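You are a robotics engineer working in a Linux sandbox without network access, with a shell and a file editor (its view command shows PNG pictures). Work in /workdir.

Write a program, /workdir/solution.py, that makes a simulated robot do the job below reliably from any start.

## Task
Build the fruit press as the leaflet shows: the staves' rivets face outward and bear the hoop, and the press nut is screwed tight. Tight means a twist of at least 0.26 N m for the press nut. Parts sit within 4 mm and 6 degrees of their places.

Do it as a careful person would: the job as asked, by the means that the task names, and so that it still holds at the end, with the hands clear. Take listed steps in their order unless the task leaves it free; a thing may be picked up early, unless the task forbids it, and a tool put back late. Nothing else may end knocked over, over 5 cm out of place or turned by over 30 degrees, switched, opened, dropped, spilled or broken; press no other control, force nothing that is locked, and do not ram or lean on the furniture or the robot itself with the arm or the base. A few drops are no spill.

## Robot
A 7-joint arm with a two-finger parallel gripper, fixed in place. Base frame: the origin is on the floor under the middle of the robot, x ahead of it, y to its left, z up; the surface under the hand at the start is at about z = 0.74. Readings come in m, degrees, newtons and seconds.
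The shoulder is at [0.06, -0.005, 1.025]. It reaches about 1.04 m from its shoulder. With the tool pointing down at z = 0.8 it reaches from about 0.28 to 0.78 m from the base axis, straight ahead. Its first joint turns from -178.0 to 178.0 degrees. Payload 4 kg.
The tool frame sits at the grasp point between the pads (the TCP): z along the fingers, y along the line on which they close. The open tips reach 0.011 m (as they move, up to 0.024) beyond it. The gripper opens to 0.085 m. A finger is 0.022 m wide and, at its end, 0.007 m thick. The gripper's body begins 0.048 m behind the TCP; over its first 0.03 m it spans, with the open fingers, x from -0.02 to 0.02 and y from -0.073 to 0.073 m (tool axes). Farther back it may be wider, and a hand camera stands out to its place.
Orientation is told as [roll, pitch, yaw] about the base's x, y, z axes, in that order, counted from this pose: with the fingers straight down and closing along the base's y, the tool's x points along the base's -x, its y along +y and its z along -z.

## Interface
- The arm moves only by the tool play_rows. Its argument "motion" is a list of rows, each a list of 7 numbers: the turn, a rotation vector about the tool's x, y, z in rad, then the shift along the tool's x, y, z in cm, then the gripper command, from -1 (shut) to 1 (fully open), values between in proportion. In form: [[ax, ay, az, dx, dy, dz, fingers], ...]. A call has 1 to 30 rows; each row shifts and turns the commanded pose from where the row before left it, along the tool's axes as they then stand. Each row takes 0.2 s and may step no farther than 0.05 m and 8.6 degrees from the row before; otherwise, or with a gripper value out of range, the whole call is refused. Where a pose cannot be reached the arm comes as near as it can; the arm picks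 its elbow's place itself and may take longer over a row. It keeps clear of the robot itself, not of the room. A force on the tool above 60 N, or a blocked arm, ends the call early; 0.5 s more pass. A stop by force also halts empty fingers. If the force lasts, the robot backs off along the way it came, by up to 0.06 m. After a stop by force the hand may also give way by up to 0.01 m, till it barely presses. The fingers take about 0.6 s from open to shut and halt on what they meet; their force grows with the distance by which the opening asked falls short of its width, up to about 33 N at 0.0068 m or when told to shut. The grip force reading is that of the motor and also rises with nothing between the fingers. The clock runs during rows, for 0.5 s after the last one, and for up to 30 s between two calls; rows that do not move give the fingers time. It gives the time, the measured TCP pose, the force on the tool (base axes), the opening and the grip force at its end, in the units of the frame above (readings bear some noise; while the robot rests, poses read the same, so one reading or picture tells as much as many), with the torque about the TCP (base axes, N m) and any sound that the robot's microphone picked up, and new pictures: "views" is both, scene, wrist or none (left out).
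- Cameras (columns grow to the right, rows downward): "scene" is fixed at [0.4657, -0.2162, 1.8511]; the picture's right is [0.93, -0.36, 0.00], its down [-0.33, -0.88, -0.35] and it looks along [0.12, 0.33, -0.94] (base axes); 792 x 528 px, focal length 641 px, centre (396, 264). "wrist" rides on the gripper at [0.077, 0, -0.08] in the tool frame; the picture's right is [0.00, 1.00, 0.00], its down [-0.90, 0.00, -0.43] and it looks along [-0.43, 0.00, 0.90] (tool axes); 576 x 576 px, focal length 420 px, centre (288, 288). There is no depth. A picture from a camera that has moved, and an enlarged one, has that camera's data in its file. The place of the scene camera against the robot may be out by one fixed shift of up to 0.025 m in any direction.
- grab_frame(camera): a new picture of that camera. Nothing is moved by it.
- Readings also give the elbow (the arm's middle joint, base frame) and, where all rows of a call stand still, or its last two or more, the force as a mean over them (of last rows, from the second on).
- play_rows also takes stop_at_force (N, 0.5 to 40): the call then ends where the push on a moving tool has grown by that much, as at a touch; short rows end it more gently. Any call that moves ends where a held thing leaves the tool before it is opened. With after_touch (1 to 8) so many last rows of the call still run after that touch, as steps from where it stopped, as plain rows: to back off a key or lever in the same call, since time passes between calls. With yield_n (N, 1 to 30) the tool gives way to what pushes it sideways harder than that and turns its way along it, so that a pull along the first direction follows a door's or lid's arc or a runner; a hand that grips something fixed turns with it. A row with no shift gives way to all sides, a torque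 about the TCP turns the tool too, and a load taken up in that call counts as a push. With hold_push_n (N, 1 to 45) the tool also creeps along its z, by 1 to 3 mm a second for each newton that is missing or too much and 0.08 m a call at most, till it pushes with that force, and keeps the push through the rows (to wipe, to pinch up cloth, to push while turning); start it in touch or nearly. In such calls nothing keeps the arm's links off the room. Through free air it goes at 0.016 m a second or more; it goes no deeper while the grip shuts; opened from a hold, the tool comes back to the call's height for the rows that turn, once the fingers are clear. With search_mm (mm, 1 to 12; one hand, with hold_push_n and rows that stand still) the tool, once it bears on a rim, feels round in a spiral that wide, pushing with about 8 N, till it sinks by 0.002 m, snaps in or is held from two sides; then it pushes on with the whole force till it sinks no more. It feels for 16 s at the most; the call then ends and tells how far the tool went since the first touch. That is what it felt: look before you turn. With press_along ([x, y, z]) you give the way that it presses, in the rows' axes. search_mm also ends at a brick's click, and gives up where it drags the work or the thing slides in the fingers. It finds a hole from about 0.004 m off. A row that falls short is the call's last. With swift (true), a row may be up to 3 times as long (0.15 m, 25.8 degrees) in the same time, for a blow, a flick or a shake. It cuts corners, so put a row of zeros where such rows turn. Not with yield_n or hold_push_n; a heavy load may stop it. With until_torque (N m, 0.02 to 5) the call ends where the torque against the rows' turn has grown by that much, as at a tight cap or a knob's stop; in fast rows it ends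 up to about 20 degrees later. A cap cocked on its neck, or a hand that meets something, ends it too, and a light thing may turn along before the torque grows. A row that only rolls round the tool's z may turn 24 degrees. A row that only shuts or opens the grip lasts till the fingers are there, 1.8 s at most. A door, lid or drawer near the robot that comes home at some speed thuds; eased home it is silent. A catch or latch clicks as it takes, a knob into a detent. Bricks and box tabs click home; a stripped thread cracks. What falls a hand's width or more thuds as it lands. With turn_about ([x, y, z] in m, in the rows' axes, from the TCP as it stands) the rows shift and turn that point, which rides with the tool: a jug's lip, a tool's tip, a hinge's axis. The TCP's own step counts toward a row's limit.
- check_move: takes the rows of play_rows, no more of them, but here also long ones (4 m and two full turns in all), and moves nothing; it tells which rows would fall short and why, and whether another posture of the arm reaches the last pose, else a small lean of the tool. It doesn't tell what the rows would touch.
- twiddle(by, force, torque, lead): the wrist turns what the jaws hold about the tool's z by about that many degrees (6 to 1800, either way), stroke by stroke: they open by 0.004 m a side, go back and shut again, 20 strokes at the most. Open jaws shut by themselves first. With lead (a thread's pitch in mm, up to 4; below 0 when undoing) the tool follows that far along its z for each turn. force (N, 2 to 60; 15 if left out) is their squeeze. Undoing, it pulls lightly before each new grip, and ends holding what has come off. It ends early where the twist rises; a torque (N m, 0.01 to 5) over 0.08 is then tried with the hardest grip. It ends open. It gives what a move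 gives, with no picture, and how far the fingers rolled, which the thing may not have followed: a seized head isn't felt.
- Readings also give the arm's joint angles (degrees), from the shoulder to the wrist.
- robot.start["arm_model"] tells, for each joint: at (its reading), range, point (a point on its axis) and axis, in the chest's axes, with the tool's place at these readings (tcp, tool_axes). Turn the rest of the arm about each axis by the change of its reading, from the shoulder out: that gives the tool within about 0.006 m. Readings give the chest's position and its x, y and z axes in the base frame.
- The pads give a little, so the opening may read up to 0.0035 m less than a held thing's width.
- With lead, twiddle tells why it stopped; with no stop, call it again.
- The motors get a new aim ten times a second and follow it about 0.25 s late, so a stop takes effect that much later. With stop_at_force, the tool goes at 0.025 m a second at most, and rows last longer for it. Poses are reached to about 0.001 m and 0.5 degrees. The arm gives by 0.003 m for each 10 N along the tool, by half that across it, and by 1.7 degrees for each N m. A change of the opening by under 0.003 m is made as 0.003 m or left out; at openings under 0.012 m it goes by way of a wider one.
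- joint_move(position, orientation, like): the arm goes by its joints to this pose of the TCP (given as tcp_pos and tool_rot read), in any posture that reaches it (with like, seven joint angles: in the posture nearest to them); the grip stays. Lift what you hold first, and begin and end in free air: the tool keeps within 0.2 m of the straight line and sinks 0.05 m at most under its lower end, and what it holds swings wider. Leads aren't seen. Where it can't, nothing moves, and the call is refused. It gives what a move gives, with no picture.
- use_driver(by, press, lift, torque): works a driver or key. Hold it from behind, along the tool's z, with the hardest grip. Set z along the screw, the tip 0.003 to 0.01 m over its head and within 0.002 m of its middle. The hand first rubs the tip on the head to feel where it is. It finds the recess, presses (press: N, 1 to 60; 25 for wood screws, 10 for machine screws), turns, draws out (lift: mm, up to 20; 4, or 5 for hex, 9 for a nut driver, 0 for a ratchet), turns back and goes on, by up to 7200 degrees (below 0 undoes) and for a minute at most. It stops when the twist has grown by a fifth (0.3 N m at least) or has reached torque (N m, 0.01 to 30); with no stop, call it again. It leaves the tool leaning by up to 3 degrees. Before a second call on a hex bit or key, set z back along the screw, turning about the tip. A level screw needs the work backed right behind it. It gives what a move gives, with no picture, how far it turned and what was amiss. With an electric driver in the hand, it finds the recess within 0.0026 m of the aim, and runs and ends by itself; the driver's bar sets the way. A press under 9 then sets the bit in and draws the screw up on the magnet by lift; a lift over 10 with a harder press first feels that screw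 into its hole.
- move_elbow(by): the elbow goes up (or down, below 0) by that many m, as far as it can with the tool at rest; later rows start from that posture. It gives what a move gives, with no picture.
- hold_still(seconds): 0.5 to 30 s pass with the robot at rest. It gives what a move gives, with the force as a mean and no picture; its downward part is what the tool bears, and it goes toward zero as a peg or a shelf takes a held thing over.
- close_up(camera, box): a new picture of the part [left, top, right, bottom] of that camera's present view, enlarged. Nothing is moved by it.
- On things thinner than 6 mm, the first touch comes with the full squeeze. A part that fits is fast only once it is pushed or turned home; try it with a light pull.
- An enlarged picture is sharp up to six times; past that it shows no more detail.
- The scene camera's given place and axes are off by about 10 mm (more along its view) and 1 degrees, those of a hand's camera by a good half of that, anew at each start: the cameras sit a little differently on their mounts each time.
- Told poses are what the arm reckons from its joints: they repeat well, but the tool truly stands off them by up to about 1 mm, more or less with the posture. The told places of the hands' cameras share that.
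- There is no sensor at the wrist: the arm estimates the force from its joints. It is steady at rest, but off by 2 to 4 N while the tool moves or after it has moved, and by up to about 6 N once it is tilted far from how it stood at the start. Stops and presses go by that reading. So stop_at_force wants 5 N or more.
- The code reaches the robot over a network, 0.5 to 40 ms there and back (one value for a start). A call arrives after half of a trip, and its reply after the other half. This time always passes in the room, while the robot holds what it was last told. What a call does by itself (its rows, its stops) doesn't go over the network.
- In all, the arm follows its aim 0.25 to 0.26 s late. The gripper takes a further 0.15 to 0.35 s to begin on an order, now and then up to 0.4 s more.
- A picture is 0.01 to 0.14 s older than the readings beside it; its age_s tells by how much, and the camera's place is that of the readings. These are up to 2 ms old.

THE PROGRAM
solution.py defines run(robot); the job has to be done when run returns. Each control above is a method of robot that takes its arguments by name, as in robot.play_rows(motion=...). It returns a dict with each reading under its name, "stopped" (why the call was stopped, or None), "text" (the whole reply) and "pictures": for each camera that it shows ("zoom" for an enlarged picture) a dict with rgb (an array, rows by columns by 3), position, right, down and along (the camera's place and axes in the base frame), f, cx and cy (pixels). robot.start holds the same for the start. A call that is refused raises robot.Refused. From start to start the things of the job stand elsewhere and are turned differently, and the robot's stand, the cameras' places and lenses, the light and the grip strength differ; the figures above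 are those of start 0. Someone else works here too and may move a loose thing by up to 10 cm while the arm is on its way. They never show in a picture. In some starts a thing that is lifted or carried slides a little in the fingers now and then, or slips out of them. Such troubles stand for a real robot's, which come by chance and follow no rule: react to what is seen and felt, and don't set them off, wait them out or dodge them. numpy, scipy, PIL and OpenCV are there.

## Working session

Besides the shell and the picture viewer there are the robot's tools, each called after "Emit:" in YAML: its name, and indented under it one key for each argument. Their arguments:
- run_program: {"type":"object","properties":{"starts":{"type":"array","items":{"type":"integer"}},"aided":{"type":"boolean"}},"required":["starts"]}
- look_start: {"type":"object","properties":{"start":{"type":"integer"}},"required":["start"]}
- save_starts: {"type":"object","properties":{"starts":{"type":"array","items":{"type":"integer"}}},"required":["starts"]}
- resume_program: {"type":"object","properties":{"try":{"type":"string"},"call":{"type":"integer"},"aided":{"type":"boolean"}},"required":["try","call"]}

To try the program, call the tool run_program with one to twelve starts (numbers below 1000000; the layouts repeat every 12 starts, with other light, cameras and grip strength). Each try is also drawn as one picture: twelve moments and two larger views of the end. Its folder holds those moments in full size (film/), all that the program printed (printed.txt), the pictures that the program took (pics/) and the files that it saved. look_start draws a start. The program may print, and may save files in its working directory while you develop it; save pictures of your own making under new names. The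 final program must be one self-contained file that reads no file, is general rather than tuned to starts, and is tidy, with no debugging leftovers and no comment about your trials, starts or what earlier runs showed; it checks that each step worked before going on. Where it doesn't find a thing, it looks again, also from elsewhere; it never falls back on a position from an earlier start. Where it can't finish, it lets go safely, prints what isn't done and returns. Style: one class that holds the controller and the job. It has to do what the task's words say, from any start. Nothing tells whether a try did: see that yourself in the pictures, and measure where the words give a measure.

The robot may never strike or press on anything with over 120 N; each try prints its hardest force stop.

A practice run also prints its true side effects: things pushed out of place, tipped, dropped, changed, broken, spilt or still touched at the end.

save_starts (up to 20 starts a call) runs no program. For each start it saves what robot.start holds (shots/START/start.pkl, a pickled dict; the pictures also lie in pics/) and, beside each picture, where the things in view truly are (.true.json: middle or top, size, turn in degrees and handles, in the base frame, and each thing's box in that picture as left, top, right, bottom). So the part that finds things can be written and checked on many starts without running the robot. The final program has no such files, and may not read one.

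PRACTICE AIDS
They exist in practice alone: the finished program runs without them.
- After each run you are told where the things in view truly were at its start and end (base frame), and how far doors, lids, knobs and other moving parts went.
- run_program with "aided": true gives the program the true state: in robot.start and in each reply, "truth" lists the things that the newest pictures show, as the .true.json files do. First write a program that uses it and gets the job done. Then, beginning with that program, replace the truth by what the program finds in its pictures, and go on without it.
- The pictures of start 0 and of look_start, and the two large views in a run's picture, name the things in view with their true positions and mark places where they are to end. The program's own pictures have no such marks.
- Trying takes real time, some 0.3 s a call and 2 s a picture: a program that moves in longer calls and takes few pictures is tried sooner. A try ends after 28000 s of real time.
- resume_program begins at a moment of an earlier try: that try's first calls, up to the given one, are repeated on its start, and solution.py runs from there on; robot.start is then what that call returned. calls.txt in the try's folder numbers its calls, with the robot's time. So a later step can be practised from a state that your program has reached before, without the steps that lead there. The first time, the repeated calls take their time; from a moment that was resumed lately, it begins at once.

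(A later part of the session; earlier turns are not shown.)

```bash
cd /workdir && cp solution.py tmp/final_bak16.py && python3 -c "import ast;ast.parse(open('solution.py').read())" && python3 -m pyflakes solution.py 2>/dev/null | head; sed -n 1,60p solution.py; grep -n -E "^class |^def |open\(|print\(" solution.py | cut -c1-140
```

```text
"""Builds the fruit press as its leaflet shows, by the wrist camera and by touch.

The parts are found by fitting their edges to pictures from several sides. Each is then moved in the leaflet's order,
by way of a rack, a free spot or a push where it cannot be grasped as it has to go in, and checked after every step.
"""
import functools
import heapq
import itertools
from types import SimpleNamespace as Record

import cv2
import numpy as np
from scipy.spatial import cKDTree
from scipy.spatial.transform import Rotation

MM = 0.001
X, Y, Z = np.eye(3)
rad = np.radians


# ---------------------------------------------------------------- poses (4 x 4 matrices)

def unit(v):
    v = np.asarray(v, float)
    return v / np.maximum(np.linalg.norm(v, axis=-1, keepdims=True), 1e-12)


def pose(at=(0, 0, 0), axes=None):
    T = np.eye(4)
    T[:3, 3] = at
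    if axes is not None:
        T[:3, :3] = axes
    return T


def shift(x=0.0, y=0.0, z=0.0):
    return pose((x, y, z))


def turn(axis, angle=1.0):
    return pose(axes=cv2.Rodrigues(np.asarray(axis, float) * angle)[0])


def frame(at, z, x):
    """The pose with this z axis whose x axis is as near to x as can be."""
    z = unit(z)
    y = unit(np.cross(z, x))
    return pose(at, np.column_stack([np.cross(y, z), y, z]))


def inv(T):
    return pose(-T[:3, :3].T @ T[:3, 3], T[:3, :3].T)


def apply(T, points):
    return np.asarray(points) @ T[:3, :3].T + T[:3, 3]


def rotvec(R):
    return Rotation.from_matrix(R[:3, :3]).as_rotvec()
23:def unit(v):
28:def pose(at=(0, 0, 0), axes=None):
36:def shift(x=0.0, y=0.0, z=0.0):
40:def turn(axis, angle=1.0):
44:def frame(at, z, x):
51:def inv(T):
55:def apply(T, points):
59:def rotvec(R):
63:def nudged(T, twist):
68:def apart(A, B):
73:def heading(v):
77:def bearing(angle):
81:def dot(a, b):
85:def changed(record, **fields):
90:def without(records, unwanted):
99:def shape(wire=(), rods=(), balls=(), boxes=(), drums=(), cloud=()):
109:def join(*shapes):
113:def only(s, *keys):
117:def placed(s, T):
126:def spread(low, high, step):
130:def edge(a, b, n1, n2, rounding=0.0, step=5.0):
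137:def rim(radius, z, up=1, out=1, step=5.0, at=(0, 0)):
146:def border(corners, z, out=1, rounding=0.0, step=5.0):
153:def rectangle(x, y, width, depth):
157:def cuboid(xs, ys, zs, rounding=0.0, step=5.0):
169:def block_of(xs, ys, zs):
174:def cylinder(radius, z0, z1, step=5.0, at=(0, 0)):
184:def bore(radius, z0, z1, step=3.0, at=(0, 0)):
188:def ring_of(s, count):
192:def wall(inner, outer, z0, z1, count):
210:def decagon(apothem):
257:def shapes_of(parts):
262:def circle(radius, z):
276:def fingertip(opening):
282:def hand_shape(opening_mm):
305:def hand_at(opening):
309:def hand_in_view(opening):
314:def distances(points, solids):
329:def corners(solids):
339:def ground(press, points):
345:def clearance(solids, T, cloud, press, horizon=0.05):
359:def unclipped(rgb):
366:def make_view(picture, eye, hand=None, grey=0.0):
374:def camera_pose(picture):
378:def project(view, points):
384:def rays(view, pixels):
389:def on_level(view, pixels, z):
394:def within(view, pixels, margin=2):
398:def zoom_box(view, point, radius):
406:def sample(image, pixels):
413:def hidden(points, eye, solids, skin=0.5 * MM):
445:def outline(s, eye):
477:def trace(s, view, blockers=None):
494:def edge_profiles(view, t, offsets):
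508:def nearest_edges(view, t, reach):
522:def ways_across(view, t):
527:def edge_pulls(s, view, reach, blockers=None):
535:def robust_solve(J, misses, weights, stiffness, target, scale):
544:def fit(s, T, views, reaches=(3, 2, 1.2, 0.8), blockers=None, give=(0.3, 0.3, 0.3, 0.02, 0.02, 0.02), slack=0.3 * MM):
569:def hand_mask(view):
579:def edge_field(view, blur):
602:def support(view, points, tangents, tolerance):
615:def rate(s, T, views, twists, tolerance, blockers=None, samples=70):
634:def twist_grid(rx=(0,), ry=(0,), rz=(0,), x=(0,), y=(0,), z=(0,)):
638:def best_of(s, T, views, twists, tolerance, blockers=None):
644:def steps(limit, step):
651:def find_ring(view, T, radius):
663:def calibrate(s, T, views, mount, reaches):
687:def rough_mount(views, rings, mount):
702:def red_places(view, z):
711:def unexplored(press):
720:def board_tint(views, press):
727:def in_sight(view, pixels, margin=2):
731:def showing(views, point, most=12):
740:def finish_mask(view, finish):
762:def likeness(finish, views, points, blockers=None, trust=0.0):
776:def segments(view, press):
797:def crossings(a, b, press):
816:def mean_support(views, points, tangents, tolerance, facing=None):
829:def lines_in_space(views, press, known, most):
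853:def box_support(views, centres, axes, half, tolerance):
872:def boxes_on(line, half, edges, press):
893:def peaks(places, scores, radius, most):
903:def box_guesses(kind, lines, views, press, most):
914:def climb(s, T, views, blockers, tilt, reach):
924:def level_poses(kind, cells, views, press):
934:def leaning_poses(kind, cells, views, press):
946:def round_guesses(kind, poses, views, blockers, most=5):
978:def body_of(kind):
983:def edge_credit(kind, T, views, blockers, trust=0.0):
999:def credit(kind, T, views, blockers):
1006:def neighbours_of(T, views, blockers):
1015:def gap_between(kind, T, solids):
1027:def rivet_places(T, beyond=MM, along=0.0):
1031:def read_rivet(stave, views, known):
1051:def candidate(kind, T, views, known, reaches=(2.5, 1.5, 1.0, 0.8)):
1059:def guided(kind, T):
1066:def detect(views, press, known, wanted, centre, reach, hints, least_credit):
1126:def backdrop(views, press):
1143:def tool_pose(reading):
1147:def arm_of(start):
1156:def forward(arm, q):
1165:def postures(arm, T, swivels):
1191:def posture(arm, T, spare=rad(5)):
1207:def between(A, B, step=0.045, angle=rad(8)):
1214:def rows_for(start, poses, fingers):
1219:def twist_between(A, B):
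1223:def stride(A, B, step):
1229:def effort(q1, q2):
1244:def pinch(width, anchors, xs, zs, cost=0.0, at=np.eye(4)):
1251:def all_round(width, heights, zs, sideways=(0,)):
1280:def hand_front(width, gap):
1300:def hand_corners(width):
1306:def free_depth(local, width, gap):
1312:def hold_costs(patch, middle, tip):
1326:def grasp_table(kind, rows):
1336:def grasps_of(kind):
1347:def ground_margin(site, tool):
1353:def level_jaws(at, azimuth, slant):
1358:def rough_grasps(kind, T, widest):
1385:def push_lines(kind, T):
1398:def sliding(kind, T, spot, inward, way, things):
1416:def pushing_poses(kind, T, spot, way):
1430:def free_slide(tool, way, cloud):
1459:def seats_of(kind, press):
1467:def likenesses(kind, count=24):
1474:def underside(kind, T):
1479:def passable(kind, T, things, poses, room):
1489:def way_out(kind, T, things):
1506:class PressBuilder:
2653:                print('Setback:', trouble)
2658:        print('Not done: ' + ', '.join(undone) if undone else 'The press is built and its nut is tight.')
2661:def run(robot):
```

Emit:
run_program:
  starts: [3000,3001,3002,3003,3004,3005]

```text
start 3000: the program ran to its end; ended at 1979 s after 1358 calls; force stops 0; side effects: none; picture: runs/059_start3000/film.png
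truly, at the start (base frame, m): press stave middle [0.38, 0.145, 0.755], turned 70.0 degrees; press stave middle [0.533, 0.336, 0.769], turned 134.0 degrees; press stave middle [0.453, 0.525, 0.752], turned 63.0 degrees; press stave middle [0.257, 0.338, 0.763], turned 43.0 degrees; press stave middle [0.636, 0.329, 0.757], turned -140.0 degrees; press stave middle [0.472, 0.445, 0.772], turned 147.0 degrees; press stave middle [0.307, 0.501, 0.795], turned -160.0 degrees; press stave middle [0.26, 0.408, 0.756], turned 89.0 degrees; press stave middle [0.287, 0.238, 0.752], turned -101.0 degrees; press stave middle [0.465, 0.468, 0.757], turned 51.0 degrees; pressing block middle [0.352, 0.363, 0.769], turned -37.0 degrees; pressing block middle [0.4, 0.216, 0.769], turned -45.0 degrees; drain tube middle [0.612, 0.409, 0.782], turned 68.0 degrees; press hoop middle [0.815, 0.044, 0.76], turned -45.0 degrees; pressing plate middle [0.659, -0.058, 0.767], turned -59.0 degrees; thrust disc middle [0.868, -0.286, 0.746], turned -64.0 degrees
truly, at the end (base frame, m): press stave middle [0.548, 0.11, 0.842], turned -45.0 degrees; press stave middle [0.64, 0.201, 0.842], turned 135.0 degrees; press stave middle [0.565, 0.213, 0.842], turned -153.0 degrees; press stave middle [0.604, 0.22, 0.842], turned 171.0 degrees; press stave middle [0.652, 0.126, 0.842], turned 63.0 degrees; press stave middle [0.624, 0.098, 0.842], turned 27.0 degrees; press stave middle [0.537, 0.185, 0.842], turned -117.0 degrees; press stave middle [0.53, 0.145, 0.842], turned -81.0 degrees; press stave middle [0.584, 0.092, 0.842], turned -9.0 degrees; press stave middle [0.658, 0.166, 0.842], turned 99.0 degrees; pressing block middle [0.573, 0.133, 0.902], turned 135.0 degrees; pressing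 block middle [0.618, 0.178, 0.902], turned -44.0 degrees; drain tube middle [0.593, 0.156, 0.829], turned 51.0 degrees; press hoop middle [0.594, 0.156, 0.88], turned -45.0 degrees; pressing plate middle [0.595, 0.155, 0.888], turned -44.0 degrees; thrust disc middle [0.595, 0.155, 0.926], turned -22.0 degrees
Setback: there is no clear path
Setback: there is no clear path
Setback: the stave is not where it was
The press is built and its nut is tight.

start 3001: the program ran to its end; ended at 2150 s after 1495 calls; force stops 0; side effects: none; picture: runs/059_start3001/film.png
truly, at the start (base frame, m): press stave middle [0.423, 0.339, 0.757], turned -120.0 degrees; press stave middle [0.541, 0.492, 0.757], turned 42.0 degrees; press stave middle [0.491, 0.392, 0.757], turned -143.0 degrees; press stave middle [0.337, 0.311, 0.757], turned 169.0 degrees; press stave middle [0.66, 0.408, 0.748], turned 46.0 degrees; press stave middle [0.324, 0.585, 0.795], turned 13.0 degrees; press stave middle [0.465, 0.58, 0.757], turned -153.0 degrees; press stave middle [0.397, 0.633, 0.752], turned 131.0 degrees; press stave middle [0.481, 0.46, 0.774], turned -86.0 degrees; press stave middle [0.401, 0.251, 0.757], turned 142.0 degrees; pressing block middle [0.203, 0.482, 0.764], turned 165.0 degrees; pressing block middle [0.285, 0.322, 0.769], turned -130.0 degrees; drain tube middle [0.245, 0.389, 0.793], turned -60.0 degrees; press hoop middle [0.837, 0.139, 0.76], turned 117.0 degrees; pressing plate middle [0.684, -0.047, 0.767], turned -9.0 degrees; thrust disc middle [0.759, -0.148, 0.757], turned 151.0 degrees
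truly, at the end (base frame, m): press stave middle [0.652, 0.197, 0.842], turned 63.0 degrees; press stave middle [0.537, 0.256, 0.842], turned -117.0 degrees; press stave middle [0.64, 0.272, 0.842], turned 135.0 degrees; press stave middle [0.53, 0.217, 0.842], turned -81.0 degrees; press stave middle [0.548, 0.181, 0.842], turned -45.0 degrees; press stave middle [0.565, 0.284, 0.842], turned -153.0 degrees; press stave middle [0.658, 0.236, 0.842], turned 99.0 degrees; press stave middle [0.623, 0.169, 0.842], turned 27.0 degrees; press stave middle [0.605, 0.29, 0.842], turned 171.0 degrees; press stave middle [0.584, 0.162, 0.842], turned -9.0 degrees; pressing block middle [0.618, 0.249, 0.902], turned 135.0 degrees; pressing block middle [0.572, 0.204, 0.902], turned -46.0 degrees; drain tube middle [0.594, 0.226, 0.829], turned -2.0 degrees; press hoop middle [0.594, 0.227, 0.88], turned 135.0 degrees; pressing plate middle [0.595, 0.226, 0.888], turned -45.0 degrees; thrust disc middle [0.594, 0.226, 0.926], turned -123.0 degrees
Setback: the stave is not where it was
The press is built and its nut is tight.

start 3002: the program ran to its end; ended at 2487 s after 1793 calls; force stops 0; side effects: none; picture: runs/059_start3002/film.png
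truly, at the start (base frame, m): press stave middle [0.429, 0.363, 0.755], turned 92.0 degrees; press stave middle [0.462, 0.482, 0.795], turned -25.0 degrees; press stave middle [0.48, 0.427, 0.757], turned 89.0 degrees; press stave middle [0.774, 0.19, 0.761], turned -134.0 degrees; press stave middle [0.392, 0.452, 0.755], turned 178.0 degrees; press stave middle [0.756, 0.154, 0.754], turned -45.0 degrees; press stave middle [0.74, 0.397, 0.752], turned 147.0 degrees; press stave middle [0.458, 0.323, 0.757], turned -97.0 degrees; press stave middle [0.549, 0.186, 0.757], turned -172.0 degrees; press stave middle [0.801, 0.321, 0.746], turned 88.0 degrees; pressing block middle [0.471, 0.259, 0.769], turned -167.0 degrees; pressing block middle [0.378, 0.053, 0.751], turned -135.0 degrees; drain tube middle [0.633, 0.435, 0.793], turned 64.0 degrees; press hoop middle [0.651, -0.228, 0.76], turned -77.0 degrees; pressing plate middle [0.455, -0.205, 0.767], turned -146.0 degrees; thrust disc middle [0.479, -0.472, 0.746], turned -100.0 degrees
truly, at the end (base frame, m): press stave middle [0.528, 0.002, 0.842], turned -54.0 degrees; press stave middle [0.528, 0.078, 0.842], turned -126.0 degrees; press stave middle [0.561, -0.021, 0.842], turned -18.0 degrees; press stave middle [0.633, 0.078, 0.842], turned 126.0 degrees; press stave middle [0.645, 0.04, 0.842], turned 90.0 degrees; press stave middle [0.601, -0.022, 0.842], turned 18.0 degrees; press stave middle [0.516, 0.041, 0.842], turned -90.0 degrees; press stave middle [0.6, 0.102, 0.842], turned 162.0 degrees; press stave middle [0.561, 0.102, 0.842], turned -162.0 degrees; press stave middle [0.633, 0.002, 0.842], turned 54.0 degrees; pressing block middle [0.612, 0.039, 0.902], turned 88.0 degrees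; pressing block middle [0.548, 0.042, 0.902], turned -94.0 degrees; press hoop middle [0.581, 0.041, 0.88], turned -90.0 degrees; pressing plate middle [0.58, 0.04, 0.888], turned -92.0 degrees; thrust disc middle [0.58, 0.041, 0.926], turned 165.0 degrees; brass washer middle [0.58, 0.04, 0.933], turned 30.0 degrees
Setback: the stave has slid too far in the fingers
Setback: the stave is not where it was
Setback: the block does not go in
Setback: the block does not go in
The press is built and its nut is tight.

start 3003: the program ran to its end; ended at 2077 s after 1451 calls; force stops 0; side effects: none; picture: runs/059_start3003/film.png
truly, at the start (base frame, m): press stave middle [0.323, 0.366, 0.757], turned -156.0 degrees; press stave middle [0.198, 0.66, 0.795], turned -126.0 degrees; press stave middle [0.319, 0.448, 0.757], turned -121.0 degrees; press stave middle [0.51, 0.521, 0.757], turned -126.0 degrees; press stave middle [0.123, 0.52, 0.754], turned -4.0 degrees; press stave middle [0.199, 0.426, 0.757], turned -151.0 degrees; press stave middle [0.44, 0.44, 0.757], turned -136.0 degrees; press stave middle [0.565, 0.526, 0.795], turned 128.0 degrees; press stave middle [0.256, 0.688, 0.795], turned -140.0 degrees; press stave middle [0.273, 0.609, 0.756], turned 67.0 degrees; pressing block middle [0.407, 0.68, 0.758], turned -26.0 degrees; pressing block middle [0.279, 0.322, 0.769], turned 127.0 degrees; drain tube middle [0.422, 0.583, 0.793], turned 166.0 degrees; press hoop middle [0.745, 0.186, 0.76], turned -45.0 degrees; pressing plate middle [0.601, 0.106, 0.767], turned -45.0 degrees; thrust disc middle [0.858, 0.049, 0.757], turned 174.0 degrees
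truly, at the end (base frame, m): press stave middle [0.478, 0.25, 0.842], turned -45.0 degrees; press stave middle [0.553, 0.239, 0.842], turned 27.0 degrees; press stave middle [0.466, 0.326, 0.842], turned -117.0 degrees; press stave middle [0.581, 0.267, 0.842], turned 63.0 degrees; press stave middle [0.494, 0.354, 0.842], turned -154.0 degrees; press stave middle [0.513, 0.233, 0.842], turned -9.0 degrees; press stave middle [0.459, 0.286, 0.842], turned -81.0 degrees; press stave middle [0.534, 0.361, 0.842], turned 170.0 degrees; press stave middle [0.587, 0.307, 0.842], turned 99.0 degrees; press stave middle [0.569, 0.342, 0.842], turned 135.0 degrees; pressing block middle [0.501, 0.274, 0.902], turned -45.0 degrees; pressing block middle [0.546, 0.319, 0.902], turned 134.0 degrees; drain tube middle [0.524, 0.296, 0.829], turned 103.0 degrees; press hoop middle [0.523, 0.296, 0.88], turned 135.0 degrees; pressing plate middle [0.523, 0.296, 0.888], turned -44.0 degrees; thrust disc middle [0.523, 0.297, 0.926], turned -98.0 degrees
The press is built and its nut is tight.

start 3004: the program ran to its end; ended at 2601 s after 1811 calls; force stops 0; side effects: none; picture: runs/059_start3004/film.png
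truly, at the start (base frame, m): press stave middle [0.616, 0.302, 0.757], turned 1.0 degrees; press stave middle [0.581, 0.12, 0.773], turned 106.0 degrees; press stave middle [0.51, 0.098, 0.763], turned 170.0 degrees; press stave middle [0.509, 0.226, 0.757], turned -112.0 degrees; press stave middle [0.71, 0.391, 0.795], turned 10.0 degrees; press stave middle [0.417, 0.331, 0.752], turned -46.0 degrees; press stave middle [0.428, 0.128, 0.752], turned -101.0 degrees; press stave middle [0.661, 0.346, 0.785], turned -96.0 degrees; press stave middle [0.395, 0.183, 0.795], turned -130.0 degrees; press stave middle [0.438, 0.238, 0.757], turned 167.0 degrees; pressing block middle [0.72, 0.343, 0.769], turned -2.0 degrees; pressing block middle [0.393, -0.106, 0.758], turned -85.0 degrees; drain tube middle [0.604, 0.403, 0.782], turned 159.0 degrees; press hoop middle [0.707, -0.276, 0.76], turned -89.0 degrees; pressing plate middle [0.5, -0.25, 0.767], turned -90.0 degrees; thrust disc middle [0.508, -0.571, 0.746], turned 146.0 degrees
truly, at the end (base frame, m): press stave middle [0.633, -0.098, 0.842], turned 54.0 degrees; press stave middle [0.6, 0.002, 0.842], turned 162.0 degrees; press stave middle [0.633, -0.022, 0.842], turned 126.0 degrees; press stave middle [0.645, -0.06, 0.842], turned 90.0 degrees; press stave middle [0.528, -0.022, 0.842], turned -126.0 degrees; press stave middle [0.601, -0.122, 0.842], turned 18.0 degrees; press stave middle [0.515, -0.06, 0.842], turned -90.0 degrees; press stave middle [0.56, 0.001, 0.842], turned -162.0 degrees; press stave middle [0.56, -0.122, 0.842], turned -18.0 degrees; press stave middle [0.528, -0.098, 0.842], turned -54.0 degrees; pressing block middle [0.549, -0.059, 0.902], turned -91.0 degrees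; pressing block middle [0.613, -0.06, 0.902], turned -91.0 degrees; press hoop middle [0.581, -0.061, 0.88], turned -90.0 degrees; pressing plate middle [0.581, -0.06, 0.888], turned -91.0 degrees; thrust disc middle [0.58, -0.061, 0.926], turned 176.0 degrees; brass washer middle [0.58, -0.059, 0.933], turned 163.0 degrees
Setback: the stave is not where it was
Setback: the fingers did not close on the stave as they should
The press is built and its nut is tight.

start 3005: the program ran to its end; ended at 1954 s after 1313 calls; force stops 0; side effects: none; picture: runs/059_start3005/film.png
truly, at the start (base frame, m): press stave middle [0.697, -0.043, 0.757], turned -87.0 degrees; press stave middle [0.631, -0.131, 0.757], turned 118.0 degrees; press stave middle [0.72, -0.296, 0.757], turned -58.0 degrees; press stave middle [0.807, -0.249, 0.754], turned -163.0 degrees; press stave middle [0.792, 0.031, 0.748], turned 41.0 degrees; press stave middle [0.755, -0.143, 0.766], turned 151.0 degrees; press stave middle [0.808, -0.113, 0.772], turned 174.0 degrees; press stave middle [0.853, -0.292, 0.752], turned 159.0 degrees; press stave middle [0.742, -0.021, 0.806], turned -11.0 degrees; press stave middle [0.56, -0.095, 0.757], turned 89.0 degrees; pressing block middle [0.588, -0.052, 0.769], turned 134.0 degrees; pressing block middle [0.647, 0.024, 0.769], turned 57.0 degrees; drain tube middle [0.481, -0.066, 0.782], turned -32.0 degrees; press hoop middle [0.413, -0.573, 0.76], turned 65.0 degrees; pressing plate middle [0.279, -0.358, 0.767], turned -39.0 degrees; thrust disc middle [0.148, -0.407, 0.752], turned -174.0 degrees
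truly, at the end (base frame, m): press stave middle [0.555, -0.357, 0.842], turned 45.0 degrees; press stave middle [0.464, -0.265, 0.842], turned -135.0 degrees; press stave middle [0.452, -0.34, 0.842], turned -63.0 degrees; press stave middle [0.519, -0.375, 0.842], turned 9.0 degrees; press stave middle [0.499, -0.247, 0.842], turned -171.0 degrees; press stave middle [0.567, -0.281, 0.842], turned 117.0 degrees; press stave middle [0.538, -0.253, 0.842], turned 153.0 degrees; press stave middle [0.573, -0.321, 0.842], turned 81.0 degrees; press stave middle [0.48, -0.369, 0.842], turned -27.0 degrees; press stave middle [0.446, -0.301, 0.842], turned -99.0 degrees; pressing block middle [0.487, -0.289, 0.902], turned -135.0 degrees; pressing block middle [0.532, -0.334, 0.902], turned -135.0 degrees; press hoop middle [0.509, -0.312, 0.88], turned 45.0 degrees; pressing plate middle [0.51, -0.311, 0.888], turned 46.0 degrees; thrust disc middle [0.51, -0.311, 0.926], turned 13.0 degrees; brass washer middle [0.509, -0.311, 0.933], turned -177.0 degrees
Setback: the stave has slipped out of the fingers
Setback: the stave is not where it was
Setback: the stave is not where it was
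Setback: the stave is not where it was
The press is built and its nut is tight.
```

```bash
cd /workdir && ls runs/059_start3000 && ls runs/059_start3000/film | head -20 && tail -25 runs/059_start3000/calls.txt | cut -c1-220
```

```text
calls.txt
film
film.png
pics
printed.txt
solution.py
00_0s.png
01_48s.png
02_96s.png
03_182s.png
04_300s.png
05_474s.png
06_731s.png
07_900s.png
08_1109s.png
09_1371s.png
10_1691s.png
11_1979s.png
1334 1950.9 s hold_still
1335 1951.8 s play_rows
1336 1952.8 s hold_still
1337 1953.7 s play_rows
1338 1954.7 s hold_still
1339 1955.6 s play_rows
1340 1956.6 s hold_still
1341 1957.7 s play_rows
1342 1958.8 s play_rows
1343 1959.7 s play_rows
1344 1962.5 s play_rows
1345 1963.5 s hold_still
1346 1963.5 s grab_frame
1347 1965.5 s play_rows
1348 1966.5 s hold_still
1349 1966.5 s grab_frame
1350 1968.0 s play_rows
1351 1969.0 s hold_still
1352 1969.0 s grab_frame
1353 1974.6 s play_rows
1354 1975.6 s hold_still
1355 1975.6 s grab_frame
1356 1977.6 s play_rows
1357 1978.6 s hold_still
1358 1978.6 s grab_frame
```

View /workdir/runs/059_start3000/film.png

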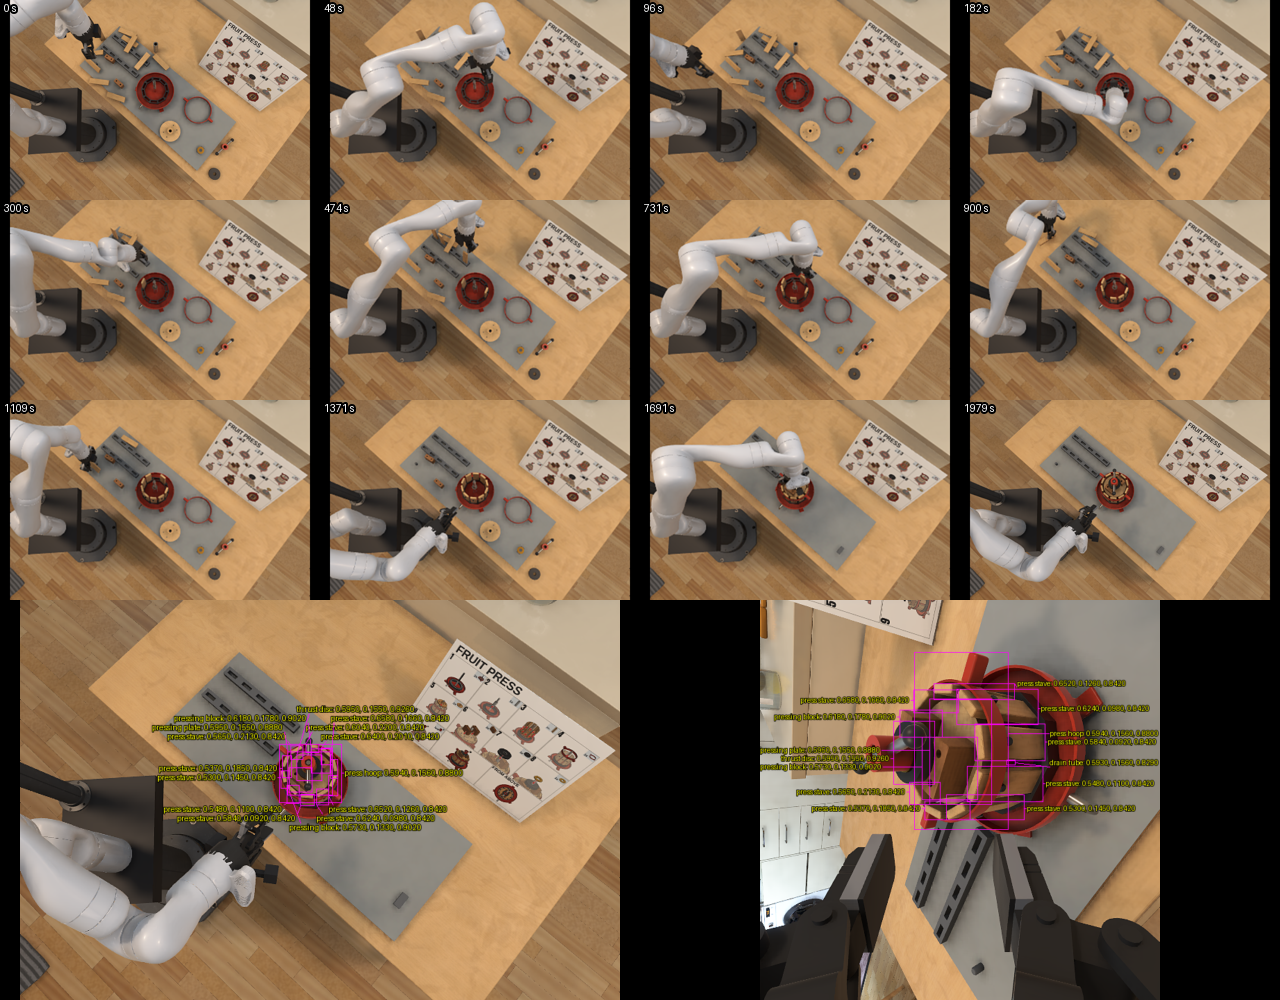

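```bash
cd /workdir && ls runs/059_start3000/pics | tail -6 && python3 - <<'E'
import glob,cv2,numpy as np
rows=[]
for s in range(3000,3006):
    f=sorted(glob.glob(f'runs/059_start{s}/pics/*wrist*.png')+glob.glob(f'runs/059_start{s}/pics/*wrist*.jpg'),key=lambda p:int(p.split('/')[-1].split('_')[0]))[-5:]
    ims=[cv2.resize(cv2.imread(p)[20:420,88:488],(320,320),interpolation=cv2.INTER_AREA) for p in f]
    r=np.hstack(ims); cv2.putText(r,str(s),(4,18),0,0.6,(0,255,255),2); rows.append(r)
cv2.imwrite('tmp/end059a.png',np.vstack(rows[:3]));cv2.imwrite('tmp/end059b.png',np.vstack(rows[3:]))
E
```

```text
985_wrist.json
985_wrist.png
988_wrist.json
988_wrist.png
991_wrist.json
991_wrist.png
```

Emit:
run_program:
  starts: [3006,3007,3008,3009,3010,3011]

```text
start 3006: the program ran to its end; ended at 2175 s after 1483 calls; force stops 0; side effects: none; picture: runs/060_start3006/film.png
truly, at the start (base frame, m): press stave middle [0.813, -0.107, 0.746], turned 139.0 degrees; press stave middle [0.626, -0.185, 0.757], turned -47.0 degrees; press stave middle [0.359, -0.143, 0.752], turned 48.0 degrees; press stave middle [0.527, -0.294, 0.757], turned -61.0 degrees; press stave middle [0.443, -0.503, 0.756], turned -123.0 degrees; press stave middle [0.528, -0.07, 0.757], turned -2.0 degrees; press stave middle [0.485, -0.173, 0.757], turned -85.0 degrees; press stave middle [0.672, 0.08, 0.747], turned -31.0 degrees; press stave middle [0.607, -0.401, 0.795], turned 60.0 degrees; press stave middle [0.42, -0.242, 0.766], turned 7.0 degrees; pressing block middle [0.713, -0.318, 0.751], turned 18.0 degrees; pressing block middle [0.437, -0.114, 0.769], turned 85.0 degrees; drain tube middle [0.722, -0.052, 0.753], turned 131.0 degrees; press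 hoop middle [0.257, -0.603, 0.76], turned -135.0 degrees; pressing plate middle [-0.036, -0.645, 0.762], turned 44.0 degrees; thrust disc middle [0.035, -0.469, 0.754], turned 165.0 degrees
truly, at the end (base frame, m): press stave middle [0.31, -0.411, 0.842], turned -63.0 degrees; press stave middle [0.425, -0.352, 0.842], turned 117.0 degrees; press stave middle [0.358, -0.317, 0.842], turned -171.0 degrees; press stave middle [0.322, -0.336, 0.842], turned -135.0 degrees; press stave middle [0.378, -0.445, 0.842], turned 9.0 degrees; press stave middle [0.432, -0.391, 0.842], turned 81.0 degrees; press stave middle [0.304, -0.371, 0.842], turned -99.0 degrees; press stave middle [0.414, -0.427, 0.842], turned 45.0 degrees; press stave middle [0.397, -0.324, 0.842], turned 154.0 degrees; press stave middle [0.338, -0.439, 0.842], turned -27.0 degrees; pressing block middle [0.346, -0.359, 0.902], turned -136.0 degrees; pressing block middle [0.391, -0.405, 0.902], turned 44.0 degrees; drain tube middle [0.368, -0.382, 0.829], turned -115.0 degrees; press hoop middle [0.368, -0.38, 0.88], turned 45.0 degrees; pressing plate middle [0.368, -0.382, 0.888], turned 44.0 degrees; thrust disc middle [0.368, -0.382, 0.926], turned -25.0 degrees
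Setback: the stave is not where it was
Setback: the hoop has slipped out of the fingers
The press is built and its nut is tight.

start 3007: the program ran to its end; ended at 1828 s after 1233 calls; force stops 0; side effects: none; picture: runs/060_start3007/film.png
truly, at the start (base frame, m): press stave middle [0.475, 0.503, 0.758], turned -120.0 degrees; press stave middle [0.288, 0.438, 0.757], turned -53.0 degrees; press stave middle [0.196, 0.679, 0.795], turned 38.0 degrees; press stave middle [0.257, 0.766, 0.795], turned 59.0 degrees; press stave middle [0.325, 0.63, 0.806], turned -23.0 degrees; press stave middle [0.13, 0.509, 0.795], turned 115.0 degrees; press stave middle [0.41, 0.591, 0.768], turned 140.0 degrees; press stave middle [0.483, 0.652, 0.754], turned -57.0 degrees; press stave middle [0.21, 0.468, 0.756], turned 82.0 degrees; press stave middle [0.52, 0.603, 0.752], turned 97.0 degrees; pressing block middle [0.156, 0.57, 0.769], turned -144.0 degrees; pressing block middle [0.44, 0.198, 0.766], turned 41.0 degrees; drain tube middle [0.265, 0.555, 0.793], turned 120.0 degrees; press hoop middle [0.745, 0.257, 0.76], turned -45.0 degrees; pressing plate middle [0.559, 0.144, 0.767], turned 135.0 degrees; thrust disc middle [0.638, 0.017, 0.757], turned -67.0 degrees
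truly, at the end (base frame, m): press stave middle [0.569, 0.413, 0.842], turned 135.0 degrees; press stave middle [0.553, 0.31, 0.842], turned 27.0 degrees; press stave middle [0.46, 0.357, 0.842], turned -81.0 degrees; press stave middle [0.587, 0.378, 0.842], turned 99.0 degrees; press stave middle [0.494, 0.426, 0.842], turned -153.0 degrees; press stave middle [0.514, 0.304, 0.842], turned -10.0 degrees; press stave middle [0.534, 0.431, 0.842], turned 171.0 degrees; press stave middle [0.478, 0.322, 0.842], turned -45.0 degrees; press stave middle [0.581, 0.338, 0.842], turned 63.0 degrees; pressing block middle [0.5, 0.346, 0.902], turned -46.0 degrees; pressing block middle [0.546, 0.39, 0.902], turned 134.0 degrees; press hoop middle [0.523, 0.368, 0.88], turned 135.0 degrees; pressing plate middle [0.523, 0.368, 0.888], turned 134.0 degrees; thrust disc middle [0.524, 0.368, 0.926], turned 131.0 degrees; brass washer middle [0.522, 0.368, 0.933], turned 35.0 degrees; press nut middle [0.524, 0.368, 0.95], turned 151.0 degrees
The press is built and its nut is tight.

start 3008: the program ran to its end; ended at 1908 s after 1271 calls; force stops 0; side effects: none; picture: runs/060_start3008/film.png
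truly, at the start (base frame, m): press stave middle [0.486, 0.576, 0.746], turned 92.0 degrees; press stave middle [0.347, 0.656, 0.795], turned 7.0 degrees; press stave middle [0.197, 0.563, 0.795], turned 75.0 degrees; press stave middle [0.219, 0.3, 0.755], turned -166.0 degrees; press stave middle [0.474, 0.471, 0.757], turned -125.0 degrees; press stave middle [0.133, 0.496, 0.795], turned 101.0 degrees; press stave middle [0.177, 0.514, 0.795], turned -109.0 degrees; press stave middle [0.146, 0.352, 0.795], turned -51.0 degrees; press stave middle [0.534, 0.485, 0.753], turned -147.0 degrees; press stave middle [0.433, 0.613, 0.748], turned 85.0 degrees; pressing block middle [0.254, 0.241, 0.767], turned -79.0 degrees; pressing block middle [0.415, 0.079, 0.765], turned 175.0 degrees; drain tube middle [0.284, 0.633, 0.782], turned 164.0 degrees; press hoop middle [0.745, 0.115, 0.76], turned -45.0 degrees; pressing plate middle [0.601, 0.035, 0.767], turned -45.0 degrees; thrust disc middle [0.826, -0.192, 0.746], turned 51.0 degrees
truly, at the end (base frame, m): press stave middle [0.477, 0.18, 0.842], turned -45.0 degrees; press stave middle [0.459, 0.215, 0.842], turned -81.0 degrees; press stave middle [0.465, 0.255, 0.842], turned -117.0 degrees; press stave middle [0.552, 0.168, 0.842], turned 27.0 degrees; press stave middle [0.568, 0.272, 0.842], turned 135.0 degrees; press stave middle [0.581, 0.197, 0.842], turned 63.0 degrees; press stave middle [0.513, 0.162, 0.842], turned -9.0 degrees; press stave middle [0.493, 0.284, 0.842], turned -153.0 degrees; press stave middle [0.587, 0.236, 0.842], turned 99.0 degrees; pressing block middle [0.547, 0.247, 0.902], turned -47.0 degrees; pressing block middle [0.5, 0.203, 0.902], turned -46.0 degrees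; press hoop middle [0.522, 0.225, 0.88], turned 135.0 degrees; pressing plate middle [0.523, 0.226, 0.888], turned -46.0 degrees; thrust disc middle [0.524, 0.226, 0.926], turned 87.0 degrees; brass washer middle [0.524, 0.226, 0.933], turned 156.0 degrees; press nut middle [0.523, 0.226, 0.95], turned 47.0 degrees
Setback: the stave has slipped out of the fingers
Setback: the arm was stopped: stopped in row 14: the arm was blocked (arm near the robot's body); the commanded pose is now the measured one
The press is built and its nut is tight.

start 3009: the program ran to its end; ended at 2274 s after 1589 calls; force stops 0; side effects: none; picture: runs/060_start3009/film.png
truly, at the start (base frame, m): press stave middle [0.299, 0.459, 0.758], turned -156.0 degrees; press stave middle [0.3, 0.588, 0.757], turned -134.0 degrees; press stave middle [0.177, 0.563, 0.766], turned 112.0 degrees; press stave middle [0.409, 0.406, 0.774], turned -99.0 degrees; press stave middle [0.304, 0.292, 0.757], turned 43.0 degrees; press stave middle [0.229, 0.382, 0.755], turned 134.0 degrees; press stave middle [0.593, 0.434, 0.758], turned -158.0 degrees; press stave middle [0.201, 0.399, 0.752], turned -48.0 degrees; press stave middle [0.318, 0.711, 0.754], turned 64.0 degrees; press stave middle [0.3, 0.47, 0.769], turned 127.0 degrees; pressing block middle [0.16, 0.573, 0.758], turned 58.0 degrees; pressing block middle [0.533, 0.535, 0.766], turned -122.0 degrees; drain tube middle [0.186, 0.532, 0.793], turned -137.0 degrees; press hoop middle [0.745, 0.186, 0.76], turned -45.0 degrees; pressing plate middle [0.601, 0.106, 0.767], turned -45.0 degrees; thrust disc middle [0.614, -0.048, 0.753], turned -36.0 degrees
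truly, at the end (base frame, m): press stave middle [0.513, 0.233, 0.842], turned -9.0 degrees; press stave middle [0.477, 0.251, 0.842], turned -45.0 degrees; press stave middle [0.459, 0.287, 0.842], turned -82.0 degrees; press stave middle [0.553, 0.239, 0.842], turned 27.0 degrees; press stave middle [0.581, 0.267, 0.842], turned 62.0 degrees; press stave middle [0.569, 0.343, 0.842], turned 135.0 degrees; press stave middle [0.466, 0.326, 0.842], turned -117.0 degrees; press stave middle [0.587, 0.307, 0.842], turned 99.0 degrees; press stave middle [0.533, 0.361, 0.842], turned 171.0 degrees; press stave middle [0.494, 0.354, 0.842], turned -153.0 degrees; pressing block middle [0.5, 0.275, 0.902], turned 133.0 degrees; pressing block middle [0.547, 0.319, 0.902], turned 134.0 degrees; drain tube middle [0.523, 0.296, 0.829], turned -77.0 degrees; press hoop middle [0.524, 0.296, 0.88], turned 135.0 degrees; pressing plate middle [0.523, 0.297, 0.888], turned -46.0 degrees; thrust disc middle [0.523, 0.297, 0.926], turned 141.0 degrees
Setback: the stave is not where it was
Setback: the stave is not where it was
The press is built and its nut is tight.

start 3010: the program ran to its end; ended at 1764 s after 1201 calls; force stops 0; side effects: none; picture: runs/060_start3010/film.png
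truly, at the start (base frame, m): press stave middle [0.672, 0.039, 0.757], turned -11.0 degrees; press stave middle [0.727, 0.098, 0.768], turned 62.0 degrees; press stave middle [0.455, 0.051, 0.795], turned 118.0 degrees; press stave middle [0.538, 0.116, 0.757], turned 75.0 degrees; press stave middle [0.59, 0.028, 0.757], turned 54.0 degrees; press stave middle [0.495, 0.051, 0.757], turned 12.0 degrees; press stave middle [0.703, 0.362, 0.795], turned -111.0 degrees; press stave middle [0.542, 0.345, 0.795], turned -54.0 degrees; press stave middle [0.776, 0.123, 0.757], turned -175.0 degrees; press stave middle [0.82, 0.097, 0.795], turned -105.0 degrees; pressing block middle [0.498, 0.195, 0.769], turned -137.0 degrees; pressing block middle [0.662, 0.336, 0.765], turned 100.0 degrees; drain tube middle [0.588, 0.278, 0.793], turned -60.0 degrees; press hoop middle [0.696, -0.38, 0.76], turned 89.0 degrees; pressing plate middle [0.55, -0.3, 0.767], turned -90.0 degrees; thrust disc middle [0.456, -0.442, 0.755], turned 135.0 degrees
truly, at the end (base frame, m): press stave middle [0.61, -0.049, 0.842], turned -162.0 degrees; press stave middle [0.61, -0.171, 0.842], turned -18.0 degrees; press stave middle [0.65, -0.172, 0.842], turned 19.0 degrees; press stave middle [0.695, -0.11, 0.842], turned 90.0 degrees; press stave middle [0.682, -0.148, 0.842], turned 54.0 degrees; press stave middle [0.566, -0.11, 0.842], turned -90.0 degrees; press stave middle [0.578, -0.148, 0.842], turned -54.0 degrees; press stave middle [0.65, -0.048, 0.842], turned 162.0 degrees; press stave middle [0.683, -0.072, 0.842], turned 126.0 degrees; press stave middle [0.578, -0.072, 0.842], turned -126.0 degrees; pressing block middle [0.598, -0.112, 0.902], turned -88.0 degrees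; pressing block middle [0.662, -0.109, 0.902], turned 92.0 degrees; drain tube middle [0.63, -0.11, 0.829], turned 45.0 degrees; press hoop middle [0.631, -0.11, 0.88], turned 90.0 degrees; pressing plate middle [0.63, -0.11, 0.888], turned -88.0 degrees; thrust disc middle [0.631, -0.11, 0.926], turned -83.0 degrees
The press is built and its nut is tight.

start 3011: the program ran to its end; ended at 2137 s after 1446 calls; force stops 0; side effects: none; picture: runs/060_start3011/film.png
truly, at the start (base frame, m): press stave middle [0.314, 0.441, 0.763], turned -60.0 degrees; press stave middle [0.388, 0.622, 0.795], turned 25.0 degrees; press stave middle [0.148, 0.524, 0.757], turned 59.0 degrees; press stave middle [0.286, 0.711, 0.751], turned 115.0 degrees; press stave middle [0.562, 0.459, 0.795], turned 116.0 degrees; press stave middle [0.385, 0.558, 0.757], turned -161.0 degrees; press stave middle [0.323, 0.696, 0.795], turned 55.0 degrees; press stave middle [0.174, 0.369, 0.757], turned 48.0 degrees; press stave middle [0.461, 0.532, 0.751], turned -177.0 degrees; press stave middle [0.119, 0.734, 0.795], turned -26.0 degrees; pressing block middle [0.043, 0.436, 0.751], turned 115.0 degrees; pressing block middle [-0.008, 0.581, 0.769], turned -113.0 degrees; drain tube middle [0.345, 0.615, 0.793], turned -106.0 degrees; press hoop middle [0.603, 0.257, 0.76], turned -45.0 degrees; pressing plate middle [0.429, 0.165, 0.767], turned -126.0 degrees; thrust disc middle [0.474, 0.062, 0.757], turned 44.0 degrees
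truly, at the end (base frame, m): press stave middle [0.324, 0.397, 0.842], turned -117.0 degrees; press stave middle [0.372, 0.304, 0.842], turned -9.0 degrees; press stave middle [0.44, 0.339, 0.842], turned 63.0 degrees; press stave middle [0.446, 0.378, 0.842], turned 99.0 degrees; press stave middle [0.428, 0.414, 0.842], turned 135.0 degrees; press stave middle [0.336, 0.323, 0.842], turned -45.0 degrees; press stave middle [0.318, 0.358, 0.842], turned -81.0 degrees; press stave middle [0.411, 0.311, 0.842], turned 27.0 degrees; press stave middle [0.392, 0.432, 0.842], turned 171.0 degrees; press stave middle [0.353, 0.426, 0.842], turned -153.0 degrees; pressing block middle [0.405, 0.389, 0.902], turned 134.0 degrees; pressing block middle [0.359, 0.346, 0.902], turned -46.0 degrees; drain tube middle [0.382, 0.369, 0.829], turned -154.0 degrees; press hoop middle [0.381, 0.369, 0.88], turned -45.0 degrees; pressing plate middle [0.382, 0.368, 0.888], turned -46.0 degrees; thrust disc middle [0.381, 0.368, 0.926], turned 176.0 degrees
Setback: the thrust disc has slipped out of the fingers
Setback: the press nut has slipped out of the fingers
Setback: the press nut is not where it was
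The press is built and its nut is tight.
```

```bash
cd /workdir && cmp solution.py tmp/final_bak16.py && cmp solution.py runs/060_start3011/solution.py && cmp solution.py runs/059_start3000/solution.py && echo same && python3 - <<'E'
import glob,cv2,numpy as np
rows=[]
for s in range(3006,3012):
    f=sorted(glob.glob(f'runs/060_start{s}/pics/*wrist*.png'),key=lambda p:int(p.split('/')[-1].split('_')[0]))[-5:]
    ims=[cv2.resize(cv2.imread(p)[20:420,88:488],(320,320),interpolation=cv2.INTER_AREA) for p in f]
    r=np.hstack(ims); cv2.putText(r,str(s),(4,18),0,0.6,(0,255,255),2); rows.append(r)
cv2.imwrite('tmp/end060a.png',np.vstack(rows[:3]));cv2.imwrite('tmp/end060b.png',np.vstack(rows[3:]))
E
ls tmp/end0*.png; sed -n '/def build/,$p' solution.py | head -80
```

```text
same
tmp/end059a.png
tmp/end059b.png
tmp/end060a.png
tmp/end060b.png
    def build(self):
        """Fits the parts in the leaflet's order and tightens the nut, going on after whatever goes wrong."""
        setbacks = 0
        for step in range(MOST_STEPS + 3):
            try:
                self.get_clear(setbacks)
                if (step >= MOST_STEPS and not self.held) or not self.advance():
                    break
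                setbacks = 0
            except Exception as trouble:
                print('Setback:', trouble)
                setbacks += 1
        if self.held:
            self.let_go()
        undone = [f'{kind} not in place' for kind in self.unfinished()] + ['press nut not tight'] * (not self.tight)
        print('Not done: ' + ', '.join(undone) if undone else 'The press is built and its nut is tight.')


def run(robot):
    PressBuilder(robot).build()
```

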